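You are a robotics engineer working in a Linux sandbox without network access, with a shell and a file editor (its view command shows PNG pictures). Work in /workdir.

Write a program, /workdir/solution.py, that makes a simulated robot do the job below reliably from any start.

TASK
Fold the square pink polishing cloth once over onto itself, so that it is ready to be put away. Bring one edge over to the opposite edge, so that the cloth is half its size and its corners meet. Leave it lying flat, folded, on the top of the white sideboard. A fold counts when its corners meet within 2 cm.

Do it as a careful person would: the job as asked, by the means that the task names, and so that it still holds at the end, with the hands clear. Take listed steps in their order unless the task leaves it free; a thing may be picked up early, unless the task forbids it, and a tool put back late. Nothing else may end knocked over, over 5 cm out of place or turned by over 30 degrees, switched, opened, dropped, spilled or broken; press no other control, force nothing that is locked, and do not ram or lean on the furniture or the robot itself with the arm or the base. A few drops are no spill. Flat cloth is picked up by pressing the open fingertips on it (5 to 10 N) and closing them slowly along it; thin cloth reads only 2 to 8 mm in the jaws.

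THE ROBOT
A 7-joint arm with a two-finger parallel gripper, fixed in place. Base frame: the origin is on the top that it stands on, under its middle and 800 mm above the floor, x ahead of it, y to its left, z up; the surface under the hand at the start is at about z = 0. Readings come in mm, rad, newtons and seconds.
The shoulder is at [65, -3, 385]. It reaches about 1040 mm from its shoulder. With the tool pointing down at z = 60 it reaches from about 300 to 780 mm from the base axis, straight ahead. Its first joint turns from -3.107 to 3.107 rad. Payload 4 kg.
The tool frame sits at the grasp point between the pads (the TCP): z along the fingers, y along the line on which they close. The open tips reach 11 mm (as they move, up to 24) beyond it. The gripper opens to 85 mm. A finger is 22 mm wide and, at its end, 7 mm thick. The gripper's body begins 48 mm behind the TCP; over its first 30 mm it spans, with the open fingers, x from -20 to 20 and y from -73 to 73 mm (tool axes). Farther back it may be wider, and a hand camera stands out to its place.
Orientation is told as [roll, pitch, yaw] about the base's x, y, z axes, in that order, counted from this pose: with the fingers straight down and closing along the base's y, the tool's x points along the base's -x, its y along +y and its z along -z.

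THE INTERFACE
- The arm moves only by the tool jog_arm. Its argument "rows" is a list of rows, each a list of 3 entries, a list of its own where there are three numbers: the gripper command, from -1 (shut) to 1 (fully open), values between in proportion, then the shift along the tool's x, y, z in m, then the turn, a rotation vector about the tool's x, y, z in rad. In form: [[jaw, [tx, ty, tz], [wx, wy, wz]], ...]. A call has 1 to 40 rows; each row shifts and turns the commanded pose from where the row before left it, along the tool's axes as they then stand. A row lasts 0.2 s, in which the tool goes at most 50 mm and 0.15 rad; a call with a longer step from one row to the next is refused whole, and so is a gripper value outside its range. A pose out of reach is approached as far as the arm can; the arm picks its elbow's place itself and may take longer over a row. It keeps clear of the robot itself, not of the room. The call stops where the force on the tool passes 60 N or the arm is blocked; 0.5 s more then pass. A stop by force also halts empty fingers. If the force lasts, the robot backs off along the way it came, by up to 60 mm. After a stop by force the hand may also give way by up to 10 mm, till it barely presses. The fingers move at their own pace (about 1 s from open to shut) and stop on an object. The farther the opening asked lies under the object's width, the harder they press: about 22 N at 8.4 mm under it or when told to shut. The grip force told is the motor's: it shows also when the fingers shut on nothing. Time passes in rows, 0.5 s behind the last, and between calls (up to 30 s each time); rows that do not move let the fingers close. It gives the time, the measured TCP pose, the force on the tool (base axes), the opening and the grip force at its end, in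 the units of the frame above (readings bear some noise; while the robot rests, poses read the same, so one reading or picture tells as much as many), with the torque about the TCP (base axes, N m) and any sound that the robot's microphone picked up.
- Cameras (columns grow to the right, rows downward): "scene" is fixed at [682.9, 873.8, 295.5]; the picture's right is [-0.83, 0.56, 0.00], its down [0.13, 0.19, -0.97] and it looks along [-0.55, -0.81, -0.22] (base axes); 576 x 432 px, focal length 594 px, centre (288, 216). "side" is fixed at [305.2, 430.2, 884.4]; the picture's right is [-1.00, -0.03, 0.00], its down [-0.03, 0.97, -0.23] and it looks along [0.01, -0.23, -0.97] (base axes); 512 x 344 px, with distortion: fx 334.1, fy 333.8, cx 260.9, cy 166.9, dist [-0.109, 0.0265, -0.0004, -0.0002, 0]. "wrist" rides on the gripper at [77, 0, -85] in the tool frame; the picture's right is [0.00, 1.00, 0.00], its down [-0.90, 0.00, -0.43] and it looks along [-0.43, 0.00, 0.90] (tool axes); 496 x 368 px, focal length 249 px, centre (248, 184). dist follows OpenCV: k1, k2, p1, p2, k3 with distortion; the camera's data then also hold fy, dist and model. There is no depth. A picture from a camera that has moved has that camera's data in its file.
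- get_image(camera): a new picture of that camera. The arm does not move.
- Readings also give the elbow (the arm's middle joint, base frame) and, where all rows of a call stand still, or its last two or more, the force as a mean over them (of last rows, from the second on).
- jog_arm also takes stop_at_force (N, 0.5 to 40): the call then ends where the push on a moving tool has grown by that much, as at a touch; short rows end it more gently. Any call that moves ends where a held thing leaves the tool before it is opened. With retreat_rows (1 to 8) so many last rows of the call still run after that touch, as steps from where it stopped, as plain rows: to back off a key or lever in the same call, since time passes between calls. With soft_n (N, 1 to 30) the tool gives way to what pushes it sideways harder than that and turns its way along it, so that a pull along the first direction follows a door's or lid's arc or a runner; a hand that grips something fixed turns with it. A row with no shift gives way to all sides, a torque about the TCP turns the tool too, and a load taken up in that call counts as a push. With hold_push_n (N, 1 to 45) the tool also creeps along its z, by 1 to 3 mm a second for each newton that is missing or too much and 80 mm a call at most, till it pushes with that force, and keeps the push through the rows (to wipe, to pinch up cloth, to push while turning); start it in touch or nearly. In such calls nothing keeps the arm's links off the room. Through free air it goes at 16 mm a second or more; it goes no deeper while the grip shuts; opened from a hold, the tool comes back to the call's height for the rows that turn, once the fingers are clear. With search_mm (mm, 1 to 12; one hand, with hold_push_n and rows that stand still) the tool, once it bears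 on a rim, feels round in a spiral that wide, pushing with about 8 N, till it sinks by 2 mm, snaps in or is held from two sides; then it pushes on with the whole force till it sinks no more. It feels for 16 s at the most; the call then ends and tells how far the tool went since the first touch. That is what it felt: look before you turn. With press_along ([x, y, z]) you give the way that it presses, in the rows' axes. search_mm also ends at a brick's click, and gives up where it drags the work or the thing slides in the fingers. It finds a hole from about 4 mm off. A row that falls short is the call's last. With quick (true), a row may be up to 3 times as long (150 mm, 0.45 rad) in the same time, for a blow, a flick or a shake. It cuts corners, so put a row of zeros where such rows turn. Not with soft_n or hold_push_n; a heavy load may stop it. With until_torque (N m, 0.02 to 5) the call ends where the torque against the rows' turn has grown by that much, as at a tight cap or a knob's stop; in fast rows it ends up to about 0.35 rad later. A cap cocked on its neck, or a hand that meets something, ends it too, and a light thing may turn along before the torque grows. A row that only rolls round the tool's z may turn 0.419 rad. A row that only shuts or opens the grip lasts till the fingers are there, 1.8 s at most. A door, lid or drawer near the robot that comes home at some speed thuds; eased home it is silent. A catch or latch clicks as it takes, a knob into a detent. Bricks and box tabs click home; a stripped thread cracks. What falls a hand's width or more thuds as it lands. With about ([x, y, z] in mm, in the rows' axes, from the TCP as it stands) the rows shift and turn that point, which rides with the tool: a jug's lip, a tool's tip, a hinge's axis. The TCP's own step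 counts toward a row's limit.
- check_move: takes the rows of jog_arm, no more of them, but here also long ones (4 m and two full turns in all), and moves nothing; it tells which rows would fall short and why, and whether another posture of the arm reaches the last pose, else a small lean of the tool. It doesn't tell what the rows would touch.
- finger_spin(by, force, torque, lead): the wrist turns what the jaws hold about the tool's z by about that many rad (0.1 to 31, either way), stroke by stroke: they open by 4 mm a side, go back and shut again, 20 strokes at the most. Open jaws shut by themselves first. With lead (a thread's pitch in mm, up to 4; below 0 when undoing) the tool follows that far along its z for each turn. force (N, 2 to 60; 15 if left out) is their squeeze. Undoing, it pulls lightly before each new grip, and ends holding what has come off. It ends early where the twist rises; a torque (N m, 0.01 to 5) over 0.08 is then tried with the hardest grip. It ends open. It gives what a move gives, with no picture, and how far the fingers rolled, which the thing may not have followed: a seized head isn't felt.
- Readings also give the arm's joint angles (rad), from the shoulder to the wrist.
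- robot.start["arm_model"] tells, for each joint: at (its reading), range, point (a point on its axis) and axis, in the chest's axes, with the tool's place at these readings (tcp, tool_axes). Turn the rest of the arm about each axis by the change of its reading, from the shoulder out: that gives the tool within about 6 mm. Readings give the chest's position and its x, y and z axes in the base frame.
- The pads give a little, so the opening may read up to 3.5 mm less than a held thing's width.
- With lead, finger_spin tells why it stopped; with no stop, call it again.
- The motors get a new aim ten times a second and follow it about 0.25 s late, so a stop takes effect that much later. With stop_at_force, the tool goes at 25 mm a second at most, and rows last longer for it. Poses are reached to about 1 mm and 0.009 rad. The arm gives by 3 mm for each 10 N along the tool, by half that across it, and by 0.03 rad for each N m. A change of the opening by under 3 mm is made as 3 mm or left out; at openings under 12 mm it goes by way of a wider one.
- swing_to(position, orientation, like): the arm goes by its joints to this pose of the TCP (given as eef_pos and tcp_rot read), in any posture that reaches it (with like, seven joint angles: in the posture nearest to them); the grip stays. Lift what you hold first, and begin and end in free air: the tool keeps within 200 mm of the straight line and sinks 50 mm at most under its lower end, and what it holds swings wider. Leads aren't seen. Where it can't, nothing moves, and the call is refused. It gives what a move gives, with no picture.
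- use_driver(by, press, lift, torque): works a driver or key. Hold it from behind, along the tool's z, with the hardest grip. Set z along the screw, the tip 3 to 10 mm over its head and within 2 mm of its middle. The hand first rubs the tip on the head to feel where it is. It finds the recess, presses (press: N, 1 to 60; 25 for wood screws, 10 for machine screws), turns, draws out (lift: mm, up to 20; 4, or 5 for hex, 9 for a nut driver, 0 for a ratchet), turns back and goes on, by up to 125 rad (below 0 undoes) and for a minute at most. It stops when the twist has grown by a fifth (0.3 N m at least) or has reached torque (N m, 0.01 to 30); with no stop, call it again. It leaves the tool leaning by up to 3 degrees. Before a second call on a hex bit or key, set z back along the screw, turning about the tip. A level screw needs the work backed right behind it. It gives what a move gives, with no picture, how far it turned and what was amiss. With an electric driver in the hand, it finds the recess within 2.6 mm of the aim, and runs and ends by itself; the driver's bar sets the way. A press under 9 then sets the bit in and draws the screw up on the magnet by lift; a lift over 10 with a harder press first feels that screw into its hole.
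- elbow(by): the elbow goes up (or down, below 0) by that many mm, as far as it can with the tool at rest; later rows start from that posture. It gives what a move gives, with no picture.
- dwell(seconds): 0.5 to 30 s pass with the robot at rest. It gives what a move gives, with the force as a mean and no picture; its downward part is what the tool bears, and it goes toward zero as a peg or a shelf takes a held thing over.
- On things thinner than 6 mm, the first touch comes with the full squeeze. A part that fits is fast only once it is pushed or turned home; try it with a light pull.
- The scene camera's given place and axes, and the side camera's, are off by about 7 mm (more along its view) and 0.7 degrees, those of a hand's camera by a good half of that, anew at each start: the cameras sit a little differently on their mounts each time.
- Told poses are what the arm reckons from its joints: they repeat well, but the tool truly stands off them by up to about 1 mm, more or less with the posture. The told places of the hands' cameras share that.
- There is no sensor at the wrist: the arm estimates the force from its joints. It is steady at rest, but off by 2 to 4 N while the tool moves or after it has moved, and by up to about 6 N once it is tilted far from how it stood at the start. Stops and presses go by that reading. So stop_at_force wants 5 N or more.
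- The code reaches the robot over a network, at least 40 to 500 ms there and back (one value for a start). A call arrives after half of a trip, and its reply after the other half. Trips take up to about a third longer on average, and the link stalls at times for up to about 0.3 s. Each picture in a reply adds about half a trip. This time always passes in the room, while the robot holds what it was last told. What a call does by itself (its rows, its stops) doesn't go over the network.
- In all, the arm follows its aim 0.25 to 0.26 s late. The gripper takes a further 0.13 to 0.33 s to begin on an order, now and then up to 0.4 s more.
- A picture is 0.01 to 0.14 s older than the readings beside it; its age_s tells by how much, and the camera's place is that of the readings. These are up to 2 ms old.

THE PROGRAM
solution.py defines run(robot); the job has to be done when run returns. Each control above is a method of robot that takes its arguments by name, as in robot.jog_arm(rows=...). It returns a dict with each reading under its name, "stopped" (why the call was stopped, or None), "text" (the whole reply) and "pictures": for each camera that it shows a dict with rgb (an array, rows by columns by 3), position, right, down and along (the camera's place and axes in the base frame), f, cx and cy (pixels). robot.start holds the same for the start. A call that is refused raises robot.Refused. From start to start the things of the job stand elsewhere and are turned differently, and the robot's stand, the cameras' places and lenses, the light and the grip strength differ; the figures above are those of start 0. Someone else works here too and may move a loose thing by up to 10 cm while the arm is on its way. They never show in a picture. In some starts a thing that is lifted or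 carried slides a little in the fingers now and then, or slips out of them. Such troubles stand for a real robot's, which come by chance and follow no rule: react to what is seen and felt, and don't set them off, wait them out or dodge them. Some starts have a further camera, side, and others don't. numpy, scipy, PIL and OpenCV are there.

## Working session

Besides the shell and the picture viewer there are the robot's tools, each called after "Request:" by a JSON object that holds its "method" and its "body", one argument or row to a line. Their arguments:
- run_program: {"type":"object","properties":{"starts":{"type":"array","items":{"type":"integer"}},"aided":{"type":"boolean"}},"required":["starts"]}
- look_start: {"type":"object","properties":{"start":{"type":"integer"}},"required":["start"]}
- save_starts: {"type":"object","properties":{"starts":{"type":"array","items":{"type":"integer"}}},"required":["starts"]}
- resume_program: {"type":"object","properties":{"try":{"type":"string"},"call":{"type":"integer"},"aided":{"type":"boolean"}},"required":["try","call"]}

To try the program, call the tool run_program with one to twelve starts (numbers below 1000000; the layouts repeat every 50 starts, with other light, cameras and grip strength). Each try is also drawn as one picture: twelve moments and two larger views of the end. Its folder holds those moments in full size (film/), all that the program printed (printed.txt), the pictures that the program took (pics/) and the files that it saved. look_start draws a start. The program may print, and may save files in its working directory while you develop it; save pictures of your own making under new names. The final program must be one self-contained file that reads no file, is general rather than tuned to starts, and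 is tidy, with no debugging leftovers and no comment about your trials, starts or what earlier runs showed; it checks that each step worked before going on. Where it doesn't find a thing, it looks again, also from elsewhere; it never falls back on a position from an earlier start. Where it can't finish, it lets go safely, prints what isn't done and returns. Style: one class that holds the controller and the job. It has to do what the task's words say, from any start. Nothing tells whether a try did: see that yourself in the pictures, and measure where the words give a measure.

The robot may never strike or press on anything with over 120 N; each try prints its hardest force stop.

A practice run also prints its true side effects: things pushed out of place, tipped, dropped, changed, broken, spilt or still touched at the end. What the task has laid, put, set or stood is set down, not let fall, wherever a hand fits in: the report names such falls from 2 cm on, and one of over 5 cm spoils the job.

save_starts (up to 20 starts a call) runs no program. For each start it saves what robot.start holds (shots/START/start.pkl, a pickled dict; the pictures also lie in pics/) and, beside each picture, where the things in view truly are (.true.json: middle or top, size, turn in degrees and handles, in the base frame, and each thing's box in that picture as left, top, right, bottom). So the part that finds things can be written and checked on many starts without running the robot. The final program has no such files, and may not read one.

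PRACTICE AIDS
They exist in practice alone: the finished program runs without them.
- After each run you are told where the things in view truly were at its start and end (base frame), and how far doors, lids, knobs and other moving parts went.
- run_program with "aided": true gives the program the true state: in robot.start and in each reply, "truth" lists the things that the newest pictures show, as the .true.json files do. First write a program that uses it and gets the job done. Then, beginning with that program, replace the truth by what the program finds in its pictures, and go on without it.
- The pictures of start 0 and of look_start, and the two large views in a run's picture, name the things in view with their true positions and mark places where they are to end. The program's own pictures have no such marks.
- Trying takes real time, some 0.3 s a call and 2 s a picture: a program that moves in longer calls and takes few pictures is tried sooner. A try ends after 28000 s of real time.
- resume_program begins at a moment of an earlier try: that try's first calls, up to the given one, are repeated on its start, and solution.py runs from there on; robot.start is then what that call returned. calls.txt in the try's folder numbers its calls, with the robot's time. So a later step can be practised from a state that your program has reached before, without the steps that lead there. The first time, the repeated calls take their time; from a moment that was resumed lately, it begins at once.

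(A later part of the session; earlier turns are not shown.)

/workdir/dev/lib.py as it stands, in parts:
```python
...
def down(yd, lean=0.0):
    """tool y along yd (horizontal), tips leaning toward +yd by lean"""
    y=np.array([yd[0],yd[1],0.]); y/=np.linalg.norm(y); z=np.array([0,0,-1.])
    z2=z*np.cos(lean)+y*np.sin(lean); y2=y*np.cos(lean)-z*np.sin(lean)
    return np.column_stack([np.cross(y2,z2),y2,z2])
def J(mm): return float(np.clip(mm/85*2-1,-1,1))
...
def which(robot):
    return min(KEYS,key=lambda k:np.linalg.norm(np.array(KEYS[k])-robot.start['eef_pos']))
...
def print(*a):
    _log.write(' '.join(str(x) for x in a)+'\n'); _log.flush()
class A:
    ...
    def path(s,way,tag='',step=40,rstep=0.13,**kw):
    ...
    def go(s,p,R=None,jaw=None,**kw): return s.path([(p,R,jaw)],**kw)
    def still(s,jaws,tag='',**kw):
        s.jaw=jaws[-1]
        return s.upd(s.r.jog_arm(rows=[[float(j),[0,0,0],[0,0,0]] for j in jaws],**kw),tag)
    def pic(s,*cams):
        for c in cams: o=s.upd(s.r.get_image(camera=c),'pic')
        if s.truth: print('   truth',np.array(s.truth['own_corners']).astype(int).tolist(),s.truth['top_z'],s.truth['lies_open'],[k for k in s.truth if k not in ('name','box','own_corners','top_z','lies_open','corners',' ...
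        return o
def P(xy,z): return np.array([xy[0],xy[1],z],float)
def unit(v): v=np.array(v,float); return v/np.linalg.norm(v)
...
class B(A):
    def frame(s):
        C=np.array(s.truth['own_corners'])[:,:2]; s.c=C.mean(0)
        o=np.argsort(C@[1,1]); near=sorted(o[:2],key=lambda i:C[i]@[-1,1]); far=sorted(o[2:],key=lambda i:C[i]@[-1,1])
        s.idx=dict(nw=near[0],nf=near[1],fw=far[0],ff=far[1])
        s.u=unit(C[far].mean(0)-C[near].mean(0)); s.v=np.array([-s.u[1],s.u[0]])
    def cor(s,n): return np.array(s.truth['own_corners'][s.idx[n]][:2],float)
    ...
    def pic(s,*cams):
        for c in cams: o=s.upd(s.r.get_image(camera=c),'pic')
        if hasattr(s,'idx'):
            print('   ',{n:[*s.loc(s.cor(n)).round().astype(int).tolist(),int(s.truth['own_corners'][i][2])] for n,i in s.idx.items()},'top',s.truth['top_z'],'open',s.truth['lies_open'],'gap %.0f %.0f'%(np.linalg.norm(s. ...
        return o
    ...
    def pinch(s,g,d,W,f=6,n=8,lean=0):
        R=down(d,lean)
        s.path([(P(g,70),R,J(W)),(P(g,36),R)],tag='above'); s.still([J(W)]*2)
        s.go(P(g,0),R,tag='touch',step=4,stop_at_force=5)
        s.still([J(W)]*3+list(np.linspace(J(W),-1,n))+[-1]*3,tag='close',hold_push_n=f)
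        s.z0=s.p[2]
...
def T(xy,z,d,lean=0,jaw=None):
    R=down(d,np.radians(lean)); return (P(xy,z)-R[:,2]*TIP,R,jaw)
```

Request:
{"method": "run_program", "body": {
  "starts": [15,11,19],
  "aided": true
}}

```text
start 15: the program ran to its end; ended at 25 s after 23 calls; force stops 0; side effects: none; picture: runs/008_start15/film.png
truly, at the start (base frame, mm): polishing cloth middle [403.0, 273.0, 1.0], its own corners [[396.0, 448.0, 1.0], [233.0, 274.0, 1.0], [408.0, 107.0, 1.0], [571.0, 282.0, 1.0]], 100% lying open; sideboard top top [370.0, 266.0, 0.0], turned -135.0 degrees; top right findings cabinet drawer middle [664.0, 403.0, 248.0], slid to 0.0 (shut 0.0, open 125.0); second right findings cabinet drawer middle [664.0, 403.0, 175.0], slid to 0.0 (shut 0.0, open 125.0); third right findings cabinet drawer middle [664.0, 403.0, 102.0], slid to 0.0 (shut 0.0, open 125.0); bottom right findings cabinet drawer middle [664.0, 403.0, 29.0], slid to 0.0 (shut 0.0, open 125.0); top third findings cabinet drawer middle [733.0, 472.0, 248.0], slid to 0.0 (shut 0.0, open 125.0); second third findings cabinet drawer middle [733.0, 472.0, 175.0], slid to 0.0 (shut 0.0, open 125.0); third third findings cabinet drawer middle [733.0, 472.0, 102.0], slid to 0.0 (shut 0.0, open 125.0); bottom third findings cabinet drawer middle [733.0, 472.0, 29.0], slid to 0.0 (shut 0.0, open 125.0); top sideboard drawer middle [324.0, 313.0, -170.0], slid to 0.0 (shut 0.0, open 308.0)
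truly, at the end (base frame, mm): polishing cloth middle [439.0, 315.0, 3.0], its own corners [[385.0, 440.0, 1.0], [391.0, 441.0, 3.0], [566.0, 282.0, 3.0], [561.0, 274.0, 1.0]], 52% lying open; sideboard top top [370.0, 266.0, 0.0], turned -135.0 degrees; second right findings cabinet drawer middle [664.0, 403.0, 175.0], slid to 0.0 (shut 0.0, open 125.0); top right findings cabinet drawer middle [664.0, 403.0, 248.0], slid to 0.0 (shut 0.0, open 125.0); third right findings cabinet drawer middle [664.0, 403.0, 102.0], slid to 0.0 (shut 0.0, open 125.0); bottom right findings cabinet drawer middle [664.0, 403.0, 29.0], slid to 0.0 (shut 0.0, open 125.0); top sideboard drawer middle [324.0, 313.0, -170.0], slid to 0.0 (shut 0.0, open 308.0); second third findings cabinet drawer middle [733.0, 472.0, 175.0], slid to 0.0 (shut 0.0, open 125.0); top third findings cabinet drawer middle [733.0, 472.0, 248.0], slid to 0.0 (shut 0.0, open 125.0); third third findings cabinet drawer middle [733.0, 472.0, 102.0], slid to 0.0 (shut 0.0, open 125.0); bottom third findings cabinet drawer middle [733.0, 472.0, 29.0], slid to 0.0 (shut 0.0, open 125.0)
truly, parts that move: top right findings cabinet drawer slides from 0 (shut) to 125 (open) mm: 0 at the start, 0 to 0 on the way, 0 at the end; second right findings cabinet drawer slides from 0 (shut) to 125 (open) mm: 0 at the start, 0 to 0 on the way, 0 at the end; third right findings cabinet drawer slides from 0 (shut) to 125 (open) mm: 0 at the start, 0 to 0 on the way, 0 at the end; bottom right findings cabinet drawer slides from 0 (shut) to 125 (open) mm: 0 at the start, 0 to 0 on the way, 0 at the end; top third findings cabinet drawer slides from 0 (shut) to 125 (open) mm: 0 at the start, 0 to 0 on the way, 0 at the end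; second third findings cabinet drawer slides from 0 (shut) to 125 (open) mm: 0 at the start, 0 to 0 on the way, 0 at the end; third third findings cabinet drawer slides from 0 (shut) to 125 (open) mm: 0 at the start, 0 to 0 on the way, 0 at the end; bottom third findings cabinet drawer slides from 0 (shut) to 125 (open) mm: 0 at the start, 0 to 0 on the way, 0 at the end

start 11: the program ran to its end; ended at 29 s after 23 calls; force stops 0; side effects: none; picture: runs/008_start11/film.png
truly, at the start (base frame, mm): polishing cloth middle [403.0, 344.0, 1.0], its own corners [[396.0, 519.0, 1.0], [233.0, 345.0, 1.0], [408.0, 178.0, 1.0], [571.0, 352.0, 1.0]], 100% lying open; sideboard top top [370.0, 337.0, 0.0], turned -135.0 degrees; second right findings cabinet drawer middle [664.0, 474.0, 175.0], slid to 0.0 (shut 0.0, open 125.0); top right findings cabinet drawer middle [664.0, 474.0, 248.0], slid to 0.0 (shut 0.0, open 125.0); third right findings cabinet drawer middle [664.0, 474.0, 102.0], slid to 0.0 (shut 0.0, open 125.0); bottom right findings cabinet drawer middle [664.0, 474.0, 29.0], slid to 0.0 (shut 0.0, open 125.0); top sideboard drawer middle [324.0, 383.0, -170.0], slid to 0.0 (shut 0.0, open 308.0)
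truly, at the end (base frame, mm): polishing cloth middle [498.0, 441.0, 7.0], its own corners [[504.0, 599.0, 1.0], [380.0, 414.0, 1.0], [440.0, 339.0, 1.0], [646.0, 409.0, 1.0]], 74% lying open; sideboard top top [370.0, 337.0, 0.0], turned -135.0 degrees; second right findings cabinet drawer middle [664.0, 474.0, 175.0], slid to 0.0 (shut 0.0, open 125.0); top right findings cabinet drawer middle [664.0, 474.0, 248.0], slid to 0.0 (shut 0.0, open 125.0); third right findings cabinet drawer middle [664.0, 474.0, 102.0], slid to 0.0 (shut 0.0, open 125.0); bottom right findings cabinet drawer middle [664.0, 474.0, 29.0], slid to 0.0 (shut 0.0, open 125.0); top sideboard drawer middle [324.0, 383.0, -170.0], slid to 0.0 (shut 0.0, open 308.0); second third findings cabinet drawer middle [733.0, 542.0, 175.0], slid to 0.0 (shut 0.0, open 125.0); third third findings cabinet drawer middle [733.0, 542.0, 102.0], slid to 0.0 (shut 0.0, open 125.0); bottom third findings cabinet drawer middle [733.0, 542.0, 29.0], slid to 0.0 (shut 0.0, open 125.0)
truly, parts that move: second right findings cabinet drawer slides from 0 (shut) to 125 (open) mm: 0 at the start, 0 to 0 on the way, 0 at the end; top right findings cabinet drawer slides from 0 (shut) to 125 (open) mm: 0 at the start, 0 to 0 on the way, 0 at the end; third right findings cabinet drawer slides from 0 (shut) to 125 (open) mm: 0 at the start, 0 to 0 on the way, 0 at the end; bottom right findings cabinet drawer slides from 0 (shut) to 125 (open) mm: 0 at the start, 0 to 0 on the way, 0 at the end; top sideboard drawer slides from 0 (shut) to 308 (open) mm: 0 at the start, 0 to 0 on the way, 0 at the end; bottom third findings cabinet drawer slides from 0 (shut) to 125 (open) mm: 0 at the start, 0 to 0 on the way,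 0 at the end; third third findings cabinet drawer slides from 0 (shut) to 125 (open) mm: 0 at the start, 0 to 0 on the way, 0 at the end; second third findings cabinet drawer slides from 0 (shut) to 125 (open) mm: 0 at the start, 0 to 0 on the way, 0 at the end

start 19: the program ran to its end; ended at 59 s after 31 calls; force stops 0; side effects: none; picture: runs/008_start19/film.png
truly, at the start (base frame, mm): polishing cloth middle [439.0, 309.0, 1.0], its own corners [[431.0, 484.0, 1.0], [268.0, 309.0, 1.0], [443.0, 143.0, 1.0], [606.0, 317.0, 1.0]], 100% lying open; sideboard top top [406.0, 301.0, 0.0], turned -135.0 degrees
truly, at the end (base frame, mm): polishing cloth middle [395.0, 354.0, 2.0], its own corners [[527.0, 391.0, 1.0], [321.0, 309.0, 2.0], [351.0, 232.0, 1.0], [518.0, 402.0, 1.0]], 51% lying open; sideboard top top [406.0, 301.0, 0.0], turned -135.0 degrees; second right findings cabinet drawer middle [700.0, 438.0, 175.0], slid to 0.0 (shut 0.0, open 125.0); top right findings cabinet drawer middle [700.0, 438.0, 248.0], slid to 0.0 (shut 0.0, open 125.0); third right findings cabinet drawer middle [700.0, 438.0, 102.0], slid to 0.0 (shut 0.0, open 125.0); top sideboard drawer middle [359.0, 348.0, -170.0], slid to 0.0 (shut 0.0, open 308.0); bottom right findings cabinet drawer middle [700.0, 438.0, 29.0], slid to 0.0 (shut 0.0, open 125.0); second third findings cabinet drawer middle [768.0, 507.0, 175.0], slid to 0.0 (shut 0.0, open 125.0); top third findings cabinet drawer middle [768.0, 507.0, 248.0], slid to 0.0 (shut 0.0, open 125.0); third third findings cabinet drawer middle [768.0, 507.0, 102.0], slid to 0.0 (shut 0.0, open 125.0)
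truly, parts that move: top sideboard drawer slides from 0 (shut) to 308 (open) mm: 0 at the start, 0 to 0 on the way, 0 at the end; bottom right findings cabinet drawer slides from 0 (shut) to 125 (open) mm: 0 at the start, 0 to 0 on the way, 0 at the end; third right findings cabinet drawer slides from 0 (shut) to 125 (open) mm: 0 at the start, 0 to 0 on the way, 0 at the end; second right findings cabinet drawer slides from 0 (shut) to 125 (open) mm: 0 at the start, 0 to 0 on the way, 0 at the end; top right findings cabinet drawer slides from 0 (shut) to 125 (open) mm: 0 at the start, 0 to 0 on the way, 0 at the end; bottom third findings cabinet drawer slides from 0 (shut) to 125 (open) mm: 0 at the start, 0 to 0 on the way, 0 at the end; third third findings cabinet drawer slides from 0 (shut) to 125 (open) mm: 0 at the start, 0 to 0 on the way, 0 at the end; second third findings cabinet drawer slides from 0 (shut) to 125 (open) mm: 0 at the start, 0 to 0 on the way, 0 at the end
```

```bash
cd /workdir; COLS=5 python3 dev/mont2.py 008 scene,wrist 300; for d in runs/008*; do echo $d; grep -E "^(bite|    |close|overh|drag|at )" $d/log.txt | uniq; done
```

```text
runs/008_start11
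close t 9.6 p [319.6, 261.0, 25.3] rot [0.002, 0.0, -0.754] F [1.3, -1.5, 6.8] w 1.7 g 26.2 stop None []
    {'nw': [-134, -113, 1], 'nf': [-133, 113, 1], 'fw': [104, -120, 1], 'ff': [106, 121, 1]} top 10.0 open 0.98 gap 238 239
    {'nw': [-134, -112, 1], 'nf': [-133, 113, 1], 'fw': [104, -120, 1], 'ff': [106, 121, 1]} top 15.0 open 0.97 gap 238 239
    {'nw': [-132, -101, 1], 'nf': [-132, 104, 1], 'fw': [105, -121, 1], 'ff': [108, 121, 1]} top 20.0 open 0.94 gap 238 240
    {'nw': [-126, -85, 1], 'nf': [-127, 89, 1], 'fw': [105, -121, 1], 'ff': [108, 121, 1]} top 25.0 open 0.88 gap 234 237
    {'nw': [-105, -72, 1], 'nf': [-105, 82, 1], 'fw': [119, -123, 1], 'ff': [129, 118, 1]} top 29.0 open 0.85 gap 229 236
    {'nw': [-68, -70, 1], 'nf': [-64, 84, 1], 'fw': [153, -128, 1], 'ff': [170, 112, 1]} top 30.0 open 0.85 gap 229 235
    {'nw': [-22, -64, 1], 'nf': [-11, 87, 1], 'fw': [195, -136, 1], 'ff': [225, 105, 1]} top 29.0 open 0.85 gap 229 236
    {'nw': [19, -36, 1], 'nf': [27, 65, 1], 'fw': [211, -137, 1], 'ff': [251, 97, 1]} top 27.0 open 0.75 gap 217 226
    {'nw': [19, -34, 1], 'nf': [33, 61, 1], 'fw': [211, -137, 1], 'ff': [253, 97, 1]} top 29.0 open 0.74 gap 218 223
runs/008_start15
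close t 9.6 p [320.1, 190.7, 25.2] rot [0.001, -0.002, -0.751] F [3.0, 1.6, 5.2] w 1.6 g 30.3 stop None []
    {'nw': [-134, -117, 1], 'nf': [-134, 119, 1], 'fw': [105, -118, 1], 'ff': [106, 123, 1]} top 9.0 open 1.0 gap 239 239
    {'nw': [-133, -115, 1], 'nf': [-133, 117, 8], 'fw': [106, -119, 1], 'ff': [106, 123, 1]} top 18.0 open 0.98 gap 239 239
    {'nw': [-117, -112, 37], 'nf': [-115, 113, 37], 'fw': [106, -119, 1], 'ff': [106, 123, 1]} top 37.0 open 0.91 gap 223 221
    {'nw': [-46, -114, 5], 'nf': [-45, 111, 2], 'fw': [106, -119, 1], 'ff': [107, 123, 1]} top 22.0 open 0.83 gap 152 152
    {'nw': [-21, -116, 2], 'nf': [-14, 110, 2], 'fw': [106, -119, 1], 'ff': [107, 123, 1]} top 23.0 open 0.76 gap 127 122
    {'nw': [20, -114, 3], 'nf': [23, 113, 4], 'fw': [106, -119, 1], 'ff': [107, 123, 1]} top 24.0 open 0.69 gap 86 84
    {'nw': [71, -116, 7], 'nf': [69, 114, 5], 'fw': [106, -119, 1], 'ff': [107, 123, 1]} top 21.0 open 0.57 gap 35 39
    {'nw': [114, -117, 11], 'nf': [110, 115, 5], 'fw': [106, -119, 1], 'ff': [107, 123, 1]} top 20.0 open 0.5 gap 8 9
    {'nw': [115, -117, 3], 'nf': [112, 119, 3], 'fw': [106, -119, 1], 'ff': [107, 123, 1]} top 15.0 open 0.52 gap 9 6
runs/008_start19
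drag t 11.1 p [350.3, 401.5, 16.8] rot [0.0, -0.002, -0.78] F [1.1, -0.9, 4.0] w 70.5 g 1.2 stop None []
    {'nw': [-119, 5, 1], 'nf': [-110, 246, -7], 'fw': [121, -1, 1], 'ff': [129, 238, -9]} top 2.0 open 1.0 gap 240 239
overhang 20.102597104441372
at t 17.8 p [268.0, 484.0, 22.4] rot [0.782, 0.002, -2.351] F [0.3, -0.7, -0.6] w 51.3 g 0.1 stop None []
    {'nw': [-110, 246, -7], 'fw': [-119, 5, 1], 'nf': [129, 238, -9], 'ff': [121, -1, 1]} top 2.0 open 1.0 gap 241 239
close t 32.0 p [268.1, 483.7, 22.3] rot [0.782, 0.002, -2.349] F [0.8, -0.7, -1.0] w 2.0 g 7.5 stop None []
    {'nw': [-106, 245, -11], 'fw': [-118, 7, 1], 'nf': [125, 239, -11], 'ff': [120, 1, 1]} top 12.0 open 1.0 gap 238 238
    {'nw': [-101, 245, -9], 'fw': [-118, 7, 1], 'nf': [118, 239, -12], 'ff': [120, 1, 1]} top 22.0 open 0.97 gap 238 238
    {'nw': [-88, 239, -8], 'fw': [-118, 7, 1], 'nf': [105, 232, -12], 'ff': [120, 1, 1]} top 28.0 open 0.91 gap 234 231
    {'nw': [-76, 223, 1], 'fw': [-118, 7, 1], 'nf': [92, 219, 1], 'ff': [120, 1, 1]} top 34.0 open 0.84 gap 220 219
    {'nw': [-85, 179, 6], 'fw': [-118, 7, 1], 'nf': [116, 85, 2], 'ff': [120, 1, 1]} top 30.0 open 0.71 gap 175 84
    {'nw': [-85, 131, 13], 'fw': [-118, 7, 1], 'nf': [114, 35, 2], 'ff': [120, 1, 1]} top 27.0 open 0.61 gap 128 34
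    {'nw': [-87, 81, 2], 'fw': [-118, 7, 1], 'nf': [118, -11, 13], 'ff': [120, 1, 1]} top 15.0 open 0.51 gap 80 12
    {'nw': [-86, -38, 2], 'fw': [-122, -113, 1], 'nf': [114, -133, 1], 'ff': [116, -119, 1]} top 18.0 open 0.51 gap 83 14
```

View /workdir/pics/m.png

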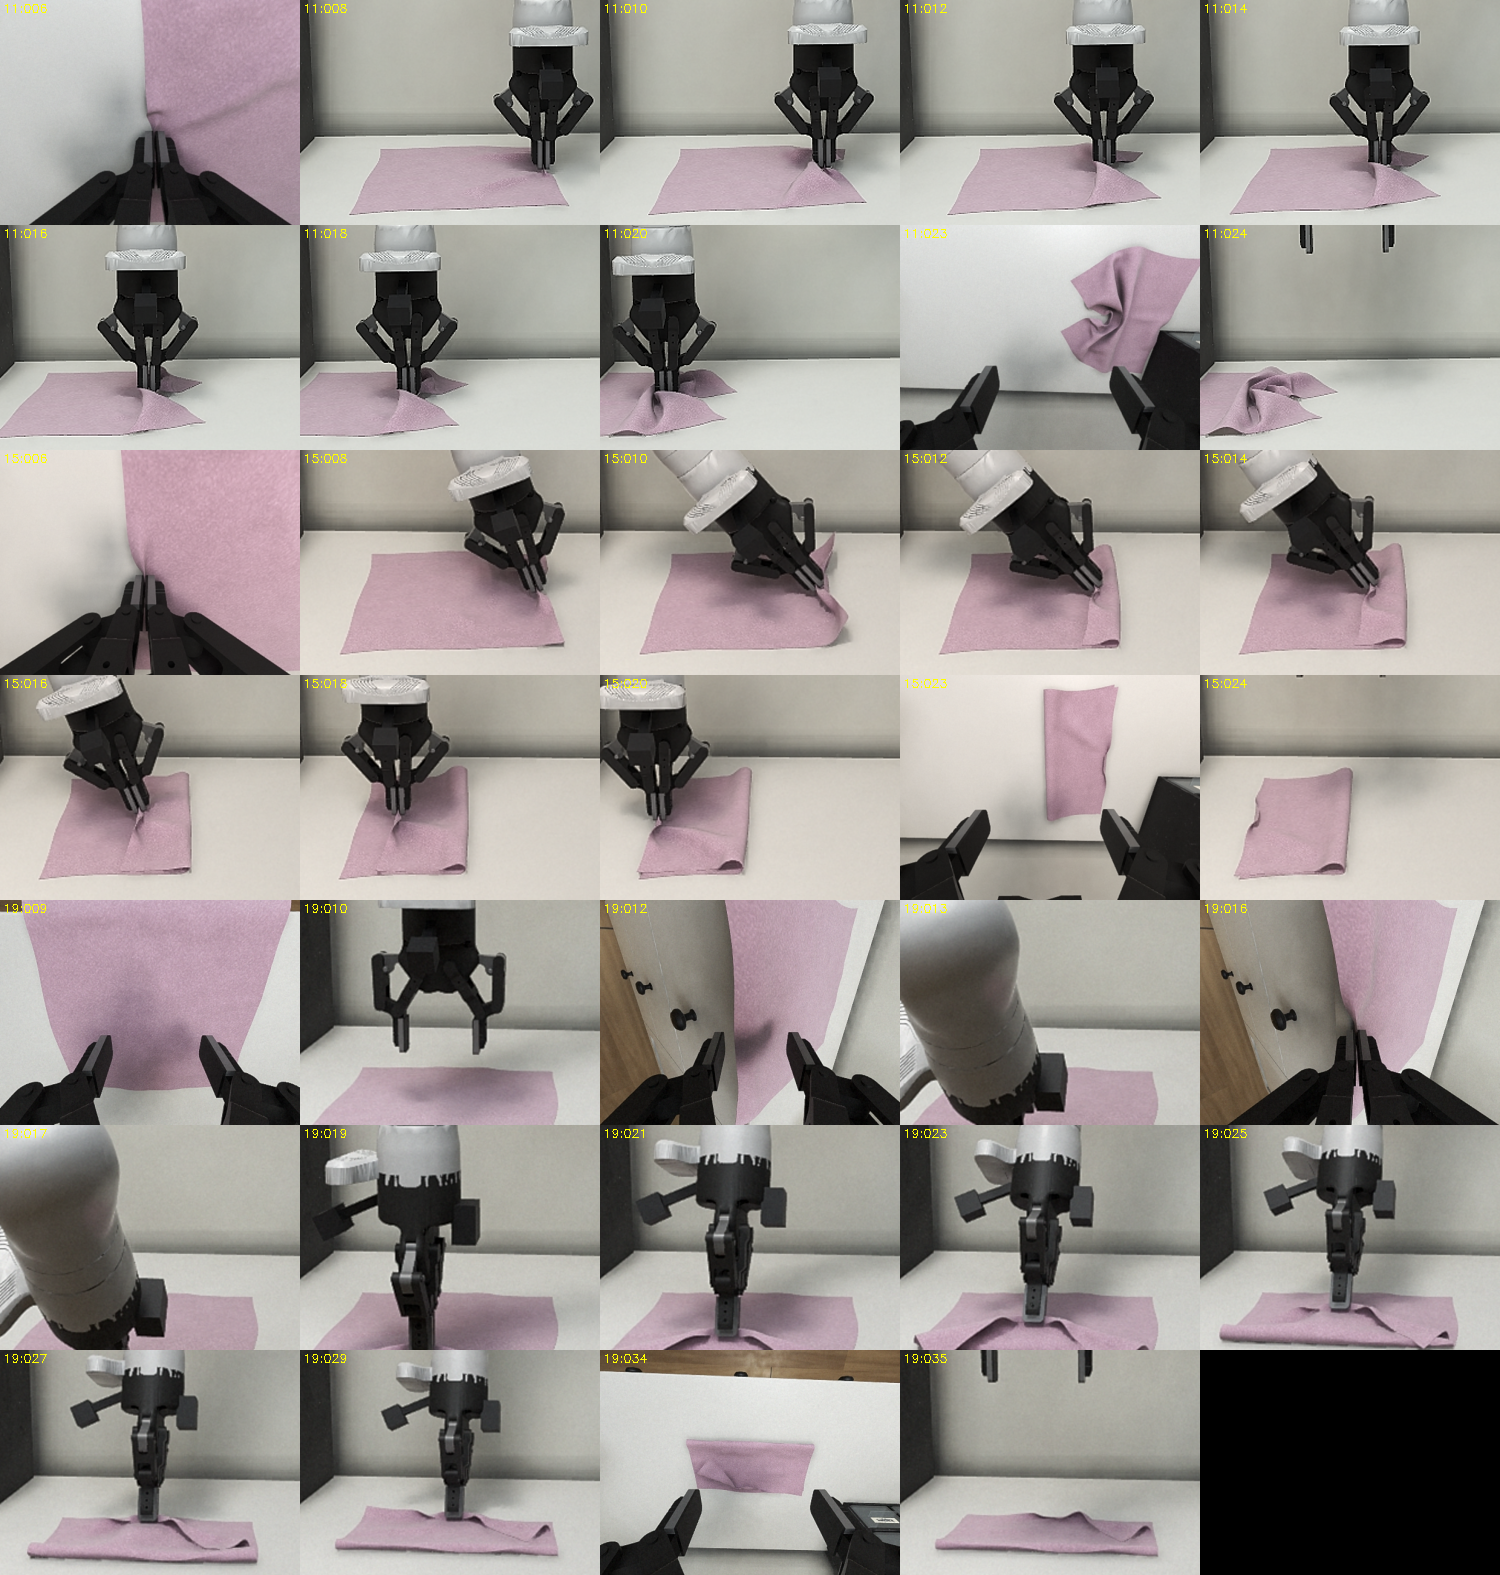

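```bash
cd /workdir; cat >> dev/lib.py <<'E'
class C(B):
    """frame: u = wall -> front"""
    def frame2(s):
        s.frame(); i=s.idx; s.idx=dict(nw=i['fw'],nf=i['nw'],fw=i['ff'],ff=i['nf'])
        s.u,s.v=s.v,-s.u; s.home=s.c+s.u*70; s.c=s.home
    def now(s):
        K={n:s.cor(n) for n in s.idx}; c=sum(K.values())/4
        return c,unit(K['fw']+K['ff']-K['nw']-K['nf'])
    def drag(s):
        c,u=s.now()
        if np.linalg.norm(c-s.home)<28 and u@s.u>0.99: return
        s.path([(P(s.p,70),None),(P(c,70),down(u),J(70)),(P(c,27),None)]); s.still([J(70)]*2); s.go(P(c,0),step=4,stop_at_force=5)
        s.go(P(s.home,s.p[2]),down(s.u),step=10,tag='drag',hold_push_n=5); s.go(P(s.home,80)); s.pic('wrist')
    def grab(s,bite,extra=8,**kw):
        c,u=s.now(); W=bite+extra
        m0=(s.cor('nf')+s.cor('nw'))/2-7.0*u; g=m0+u*(bite-W/2)
        s.pinch(g,u,W,**kw); return g,u
    def gaps(s): return [round(np.linalg.norm(s.cor('nw')-s.cor('fw'))),round(np.linalg.norm(s.cor('nf')-s.cor('ff')))]
    def zs(s): return [int(s.truth['own_corners'][s.idx[n]][2]) for n in ('nw','nf')]
PATHS=dict(
 a=[(8,12,-20),(30,14,-40),(55,14,-40),(80,14,-40)],
 b=[(6,12,-25),(20,14,-50),(55,14,-50),(80,14,-50)],
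 c=[(6,16,-25),(20,22,-55),(55,22,-55),(80,18,-55)],
 d=[(0,10,-25),(0,11,-50),(55,11,-50),(80,11,-50)],
 e=[(15,14,-15),(35,16,-35),(50,16,-52),(80,16,-52)],
)
E
cat > dev/e7.py <<'E'
def run(robot):
    a=C(robot); a.frame2(); k=which(robot)
    pa=PATHS[{15:'a',11:'b',19:'c',9:'d'}[k]]
    for bite in (22,26,19,30,22,26):
        a.drag(); g,u=a.grab(bite); w=a.last['width']; a.pic('wrist')
        a.path([T(g+u*s,h,u,l) for s,h,l in pa],step=8,tag='c'); a.pic('wrist','scene'); G=a.gaps(); Z=a.zs()
        a.path([T(g+u*s,h,u,l) for s,h,l in [(40,20,-20),(0,14,0),(-15,8,15),(-15,4,0)]],step=8,tag='b'); a.still([J(20)]*3); a.go(P(g,80)); a.pic('scene')
        print('RES',k,'bite',bite,'w',w,'gaps',G,Z,'after',a.gaps(),a.truth['top_z'],a.truth['lies_open'])
E
cat dev/lib.py dev/e7.py > solution.py
```

```text
(no output)
```

Request:
{"method": "run_program", "body": {
  "starts": [15,11,19,9],
  "aided": true
}}

```text
start 15: the program ran to its end; ended at 146 s after 90 calls; force stops 0; side effects: none; picture: runs/009_start15/film.png
truly, at the start (base frame, mm): polishing cloth middle [403.0, 273.0, 1.0], its own corners [[396.0, 448.0, 1.0], [233.0, 274.0, 1.0], [408.0, 107.0, 1.0], [571.0, 282.0, 1.0]], 100% lying open; sideboard top top [370.0, 266.0, 0.0], turned -135.0 degrees; top right findings cabinet drawer middle [664.0, 403.0, 248.0], slid to 0.0 (shut 0.0, open 125.0); second right findings cabinet drawer middle [664.0, 403.0, 175.0], slid to 0.0 (shut 0.0, open 125.0); third right findings cabinet drawer middle [664.0, 403.0, 102.0], slid to 0.0 (shut 0.0, open 125.0); bottom right findings cabinet drawer middle [664.0, 403.0, 29.0], slid to 0.0 (shut 0.0, open 125.0); top third findings cabinet drawer middle [733.0, 472.0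, 248.0], slid to 0.0 (shut 0.0, open 125.0); second third findings cabinet drawer middle [733.0, 472.0, 175.0], slid to 0.0 (shut 0.0, open 125.0); third third findings cabinet drawer middle [733.0, 472.0, 102.0], slid to 0.0 (shut 0.0, open 125.0); bottom third findings cabinet drawer middle [733.0, 472.0, 29.0], slid to 0.0 (shut 0.0, open 125.0); top sideboard drawer middle [324.0, 313.0, -170.0], slid to 0.0 (shut 0.0, open 308.0)
truly, at the end (base frame, mm): polishing cloth middle [382.0, 296.0, 2.0], its own corners [[378.0, 470.0, 1.0], [213.0, 297.0, 1.0], [389.0, 134.0, 1.0], [546.0, 296.0, 1.0]], 98% lying open; sideboard top top [370.0, 266.0, 0.0], turned -135.0 degrees; third right findings cabinet drawer middle [664.0, 403.0, 102.0], slid to 0.0 (shut 0.0, open 125.0); bottom right findings cabinet drawer middle [664.0, 403.0, 29.0], slid to 0.0 (shut 0.0, open 125.0); second right findings cabinet drawer middle [664.0, 403.0, 175.0], slid to 0.0 (shut 0.0, open 125.0); top sideboard drawer middle [324.0, 313.0, -170.0], slid to 0.0 (shut 0.0, open 308.0); top right findings cabinet drawer middle [664.0, 403.0, 248.0], slid to 0.0 (shut 0.0, open 125.0); third third findings cabinet drawer middle [733.0, 472.0, 102.0], slid to 0.0 (shut 0.0, open 125.0); bottom third findings cabinet drawer middle [733.0, 472.0, 29.0], slid to 0.0 (shut 0.0, open 125.0); second third findings cabinet drawer middle [733.0, 472.0, 175.0], slid to 0.0 (shut 0.0, open 125.0); top third findings cabinet drawer middle [733.0, 472.0, 248.0], slid to 0.0 (shut 0.0, open 125.0)
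truly, parts that move: top right findings cabinet drawer slides from 0 (shut) to 125 (open) mm: 0 at the start, 0 to 0 on the way, 0 at the end; second right findings cabinet drawer slides from 0 (shut) to 125 (open) mm: 0 at the start, 0 to 0 on the way, 0 at the end; third right findings cabinet drawer slides from 0 (shut) to 125 (open) mm: 0 at the start, 0 to 0 on the way, 0 at the end; bottom right findings cabinet drawer slides from 0 (shut) to 125 (open) mm: 0 at the start, 0 to 0 on the way, 0 at the end; top third findings cabinet drawer slides from 0 (shut) to 125 (open) mm: 0 at the start, 0 to 0 on the way, 0 at the end; second third findings cabinet drawer slides from 0 (shut) to 125 (open) mm: 0 at the start, 0 to 0 on the way, 0 at the end; third third findings cabinet drawer slides from 0 (shut) to 125 (open) mm: 0 at the start, 0 to 0 on the way, 0 at the end; bottom third findings cabinet drawer slides from 0 (shut) to 125 (open) mm: 0 at the start, 0 to 0 on the way, 0 at the end

start 11: the program ran to its end; ended at 183 s after 91 calls; force stops 0; side effects: none; picture: runs/009_start11/film.png
truly, at the start (base frame, mm): polishing cloth middle [403.0, 344.0, 1.0], its own corners [[396.0, 519.0, 1.0], [233.0, 345.0, 1.0], [408.0, 178.0, 1.0], [571.0, 352.0, 1.0]], 100% lying open; sideboard top top [370.0, 337.0, 0.0], turned -135.0 degrees; second right findings cabinet drawer middle [664.0, 474.0, 175.0], slid to 0.0 (shut 0.0, open 125.0); top right findings cabinet drawer middle [664.0, 474.0, 248.0], slid to 0.0 (shut 0.0, open 125.0); third right findings cabinet drawer middle [664.0, 474.0, 102.0], slid to 0.0 (shut 0.0, open 125.0); bottom right findings cabinet drawer middle [664.0, 474.0, 29.0], slid to 0.0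 (shut 0.0, open 125.0); top sideboard drawer middle [324.0, 383.0, -170.0], slid to 0.0 (shut 0.0, open 308.0)
truly, at the end (base frame, mm): polishing cloth middle [387.0, 344.0, 2.0], its own corners [[393.0, 518.0, 1.0], [220.0, 353.0, 1.0], [393.0, 188.0, 1.0], [545.0, 331.0, 1.0]], 95% lying open; sideboard top top [370.0, 337.0, 0.0], turned -135.0 degrees; top sideboard drawer middle [324.0, 383.0, -170.0], slid to 0.0 (shut 0.0, open 308.0); bottom right findings cabinet drawer middle [664.0, 474.0, 29.0], slid to 0.0 (shut 0.0, open 125.0); third right findings cabinet drawer middle [664.0, 474.0, 102.0], slid to 0.0 (shut 0.0, open 125.0); second right findings cabinet drawer middle [664.0, 474.0, 175.0], slid to 0.0 (shut 0.0, open 125.0); top right findings cabinet drawer middle [664.0, 474.0, 248.0], slid to 0.0 (shut 0.0, open 125.0); bottom third findings cabinet drawer middle [733.0, 542.0, 29.0], slid to 0.0 (shut 0.0, open 125.0); third third findings cabinet drawer middle [733.0, 542.0, 102.0], slid to 0.0 (shut 0.0, open 125.0); second third findings cabinet drawer middle [733.0, 542.0, 175.0], slid to 0.0 (shut 0.0, open 125.0)
truly, parts that move: second right findings cabinet drawer slides from 0 (shut) to 125 (open) mm: 0 at the start, 0 to 0 on the way, 0 at the end; top right findings cabinet drawer slides from 0 (shut) to 125 (open) mm: 0 at the start, 0 to 0 on the way, 0 at the end; third right findings cabinet drawer slides from 0 (shut) to 125 (open) mm: 0 at the start, 0 to 0 on the way, 0 at the end; bottom right findings cabinet drawer slides from 0 (shut) to 125 (open) mm: 0 at the start, 0 to 0 on the way, 0 at the end; top sideboard drawer slides from 0 (shut) to 308 (open) mm: 0 at the start, 0 to 0 on the way, 0 at the end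; bottom third findings cabinet drawer slides from 0 (shut) to 125 (open) mm: 0 at the start, 0 to 0 on the way, 0 at the end; third third findings cabinet drawer slides from 0 (shut) to 125 (open) mm: 0 at the start, 0 to 0 on the way, 0 at the end; second third findings cabinet drawer slides from 0 (shut) to 125 (open) mm: 0 at the start, 0 to 0 on the way, 0 at the end

start 19: the program ran to its end; ended at 213 s after 103 calls; force stops 0; side effects: none; picture: runs/009_start19/film.png
truly, at the start (base frame, mm): polishing cloth middle [439.0, 309.0, 1.0], its own corners [[431.0, 484.0, 1.0], [268.0, 309.0, 1.0], [443.0, 143.0, 1.0], [606.0, 317.0, 1.0]], 100% lying open; sideboard top top [406.0, 301.0, 0.0], turned -135.0 degrees
truly, at the end (base frame, mm): polishing cloth middle [409.0, 342.0, 1.0], its own corners [[404.0, 517.0, 1.0], [239.0, 344.0, 1.0], [413.0, 178.0, 1.0], [572.0, 348.0, 1.0]], 100% lying open; sideboard top top [406.0, 301.0, 0.0], turned -135.0 degrees; third right findings cabinet drawer middle [700.0, 438.0, 102.0], slid to 0.0 (shut 0.0, open 125.0); bottom right findings cabinet drawer middle [700.0, 438.0, 29.0], slid to 0.0 (shut 0.0, open 125.0); top sideboard drawer middle [359.0, 348.0, -170.0], slid to 0.0 (shut 0.0, open 308.0); second right findings cabinet drawer middle [700.0, 438.0, 175.0], slid to 0.0 (shut 0.0, open 125.0); top right findings cabinet drawer middle [700.0, 438.0, 248.0], slid to 0.0 (shut 0.0, open 125.0); third third findings cabinet drawer middle [768.0, 507.0, 102.0], slid to 0.0 (shut 0.0, open 125.0); bottom third findings cabinet drawer middle [768.0, 507.0, 29.0], slid to 0.0 (shut 0.0, open 125.0); second third findings cabinet drawer middle [768.0, 507.0, 175.0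], slid to 0.0 (shut 0.0, open 125.0); top third findings cabinet drawer middle [768.0, 507.0, 248.0], slid to 0.0 (shut 0.0, open 125.0)
truly, parts that move: top sideboard drawer slides from 0 (shut) to 308 (open) mm: 0 at the start, 0 to 0 on the way, 0 at the end; third right findings cabinet drawer slides from 0 (shut) to 125 (open) mm: 0 at the start, 0 to 0 on the way, 0 at the end; bottom right findings cabinet drawer slides from 0 (shut) to 125 (open) mm: 0 at the start, 0 to 0 on the way, 0 at the end; second right findings cabinet drawer slides from 0 (shut) to 125 (open) mm: 0 at the start, 0 to 0 on the way, 0 at the end; top right findings cabinet drawer slides from 0 (shut) to 125 (open) mm: 0 at the start, 0 to 0 on the way, 0 at the end; bottom third findings cabinet drawer slides from 0 (shut) to 125 (open) mm: 0 at the start, 0 to 0 on the way, 0 at the end; third third findings cabinet drawer slides from 0 (shut) to 125 (open) mm: 0 at the start, 0 to 0 on the way, 0 at the end; second third findings cabinet drawer slides from 0 (shut) to 125 (open) mm: 0 at the start, 0 to 0 on the way, 0 at the end

start 9: the program ran to its end; ended at 182 s after 90 calls; force stops 0; side effects: none; picture: runs/009_start9/film.png
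truly, at the start (base frame, mm): polishing cloth middle [474.0, 344.0, 1.0], its own corners [[467.0, 519.0, 1.0], [304.0, 345.0, 1.0], [479.0, 178.0, 1.0], [642.0, 352.0, 1.0]], 100% lying open; sideboard top top [441.0, 337.0, 0.0], turned -135.0 degrees
truly, at the end (base frame, mm): polishing cloth middle [438.0, 387.0, 2.0], its own corners [[426.0, 561.0, 1.0], [269.0, 380.0, 1.0], [448.0, 224.0, 1.0], [601.0, 399.0, 1.0]], 100% lying open; sideboard top top [441.0, 337.0, 0.0], turned -135.0 degrees; top sideboard drawer middle [394.0, 383.0, -170.0], slid to 0.0 (shut 0.0, open 308.0); bottom right findings cabinet drawer middle [735.0, 474.0, 29.0], slid to 0.0 (shut 0.0, open 125.0); third right findings cabinet drawer middle [735.0, 474.0, 102.0], slid to 0.0 (shut 0.0, open 125.0); second right findings cabinet drawer middle [735.0, 474.0, 175.0], slid to 0.0 (shut 0.0, open 125.0); top right findings cabinet drawer middle [735.0, 474.0, 248.0], slid to 0.0 (shut 0.0, open 125.0); bottom third findings cabinet drawer middle [803.0, 542.0, 29.0], slid to 0.0 (shut 0.0, open 125.0); third third findings cabinet drawer middle [803.0, 542.0, 102.0], slid to 0.0 (shut 0.0, open 125.0); second third findings cabinet drawer middle [803.0, 542.0, 175.0], slid to 0.0 (shut 0.0, open 125.0); top third findings cabinet drawer middle [803.0, 542.0, 248.0], slid to 0.0 (shut 0.0, open 125.0)
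truly, parts that move: top sideboard drawer slides from 0 (shut) to 308 (open) mm: 0 at the start, 0 to 0 on the way, 0 at the end; bottom right findings cabinet drawer slides from 0 (shut) to 125 (open) mm: 0 at the start, 0 to 0 on the way, 0 at the end; third right findings cabinet drawer slides from 0 (shut) to 125 (open) mm: 0 at the start, 0 to 0 on the way, 0 at the end; second right findings cabinet drawer slides from 0 (shut) to 125 (open) mm: 0 at the start, 0 to 0 on the way, 0 at the end; top right findings cabinet drawer slides from 0 (shut) to 125 (open) mm: 0 at the start, 0 to 0 on the way, 0 at the end; bottom third findings cabinet drawer slides from 0 (shut) to 125 (open) mm: 0 at the start, 0 to 0 on the way, 0 at the end; third third findings cabinet drawer slides from 0 (shut) to 125 (open) mm: 0 at the start, 0 to 0 on the way, 0 at the end; second third findings cabinet drawer slides from 0 (shut) to 125 (open) mm: 0 at the start, 0 to 0 on the way, 0 at the end
```

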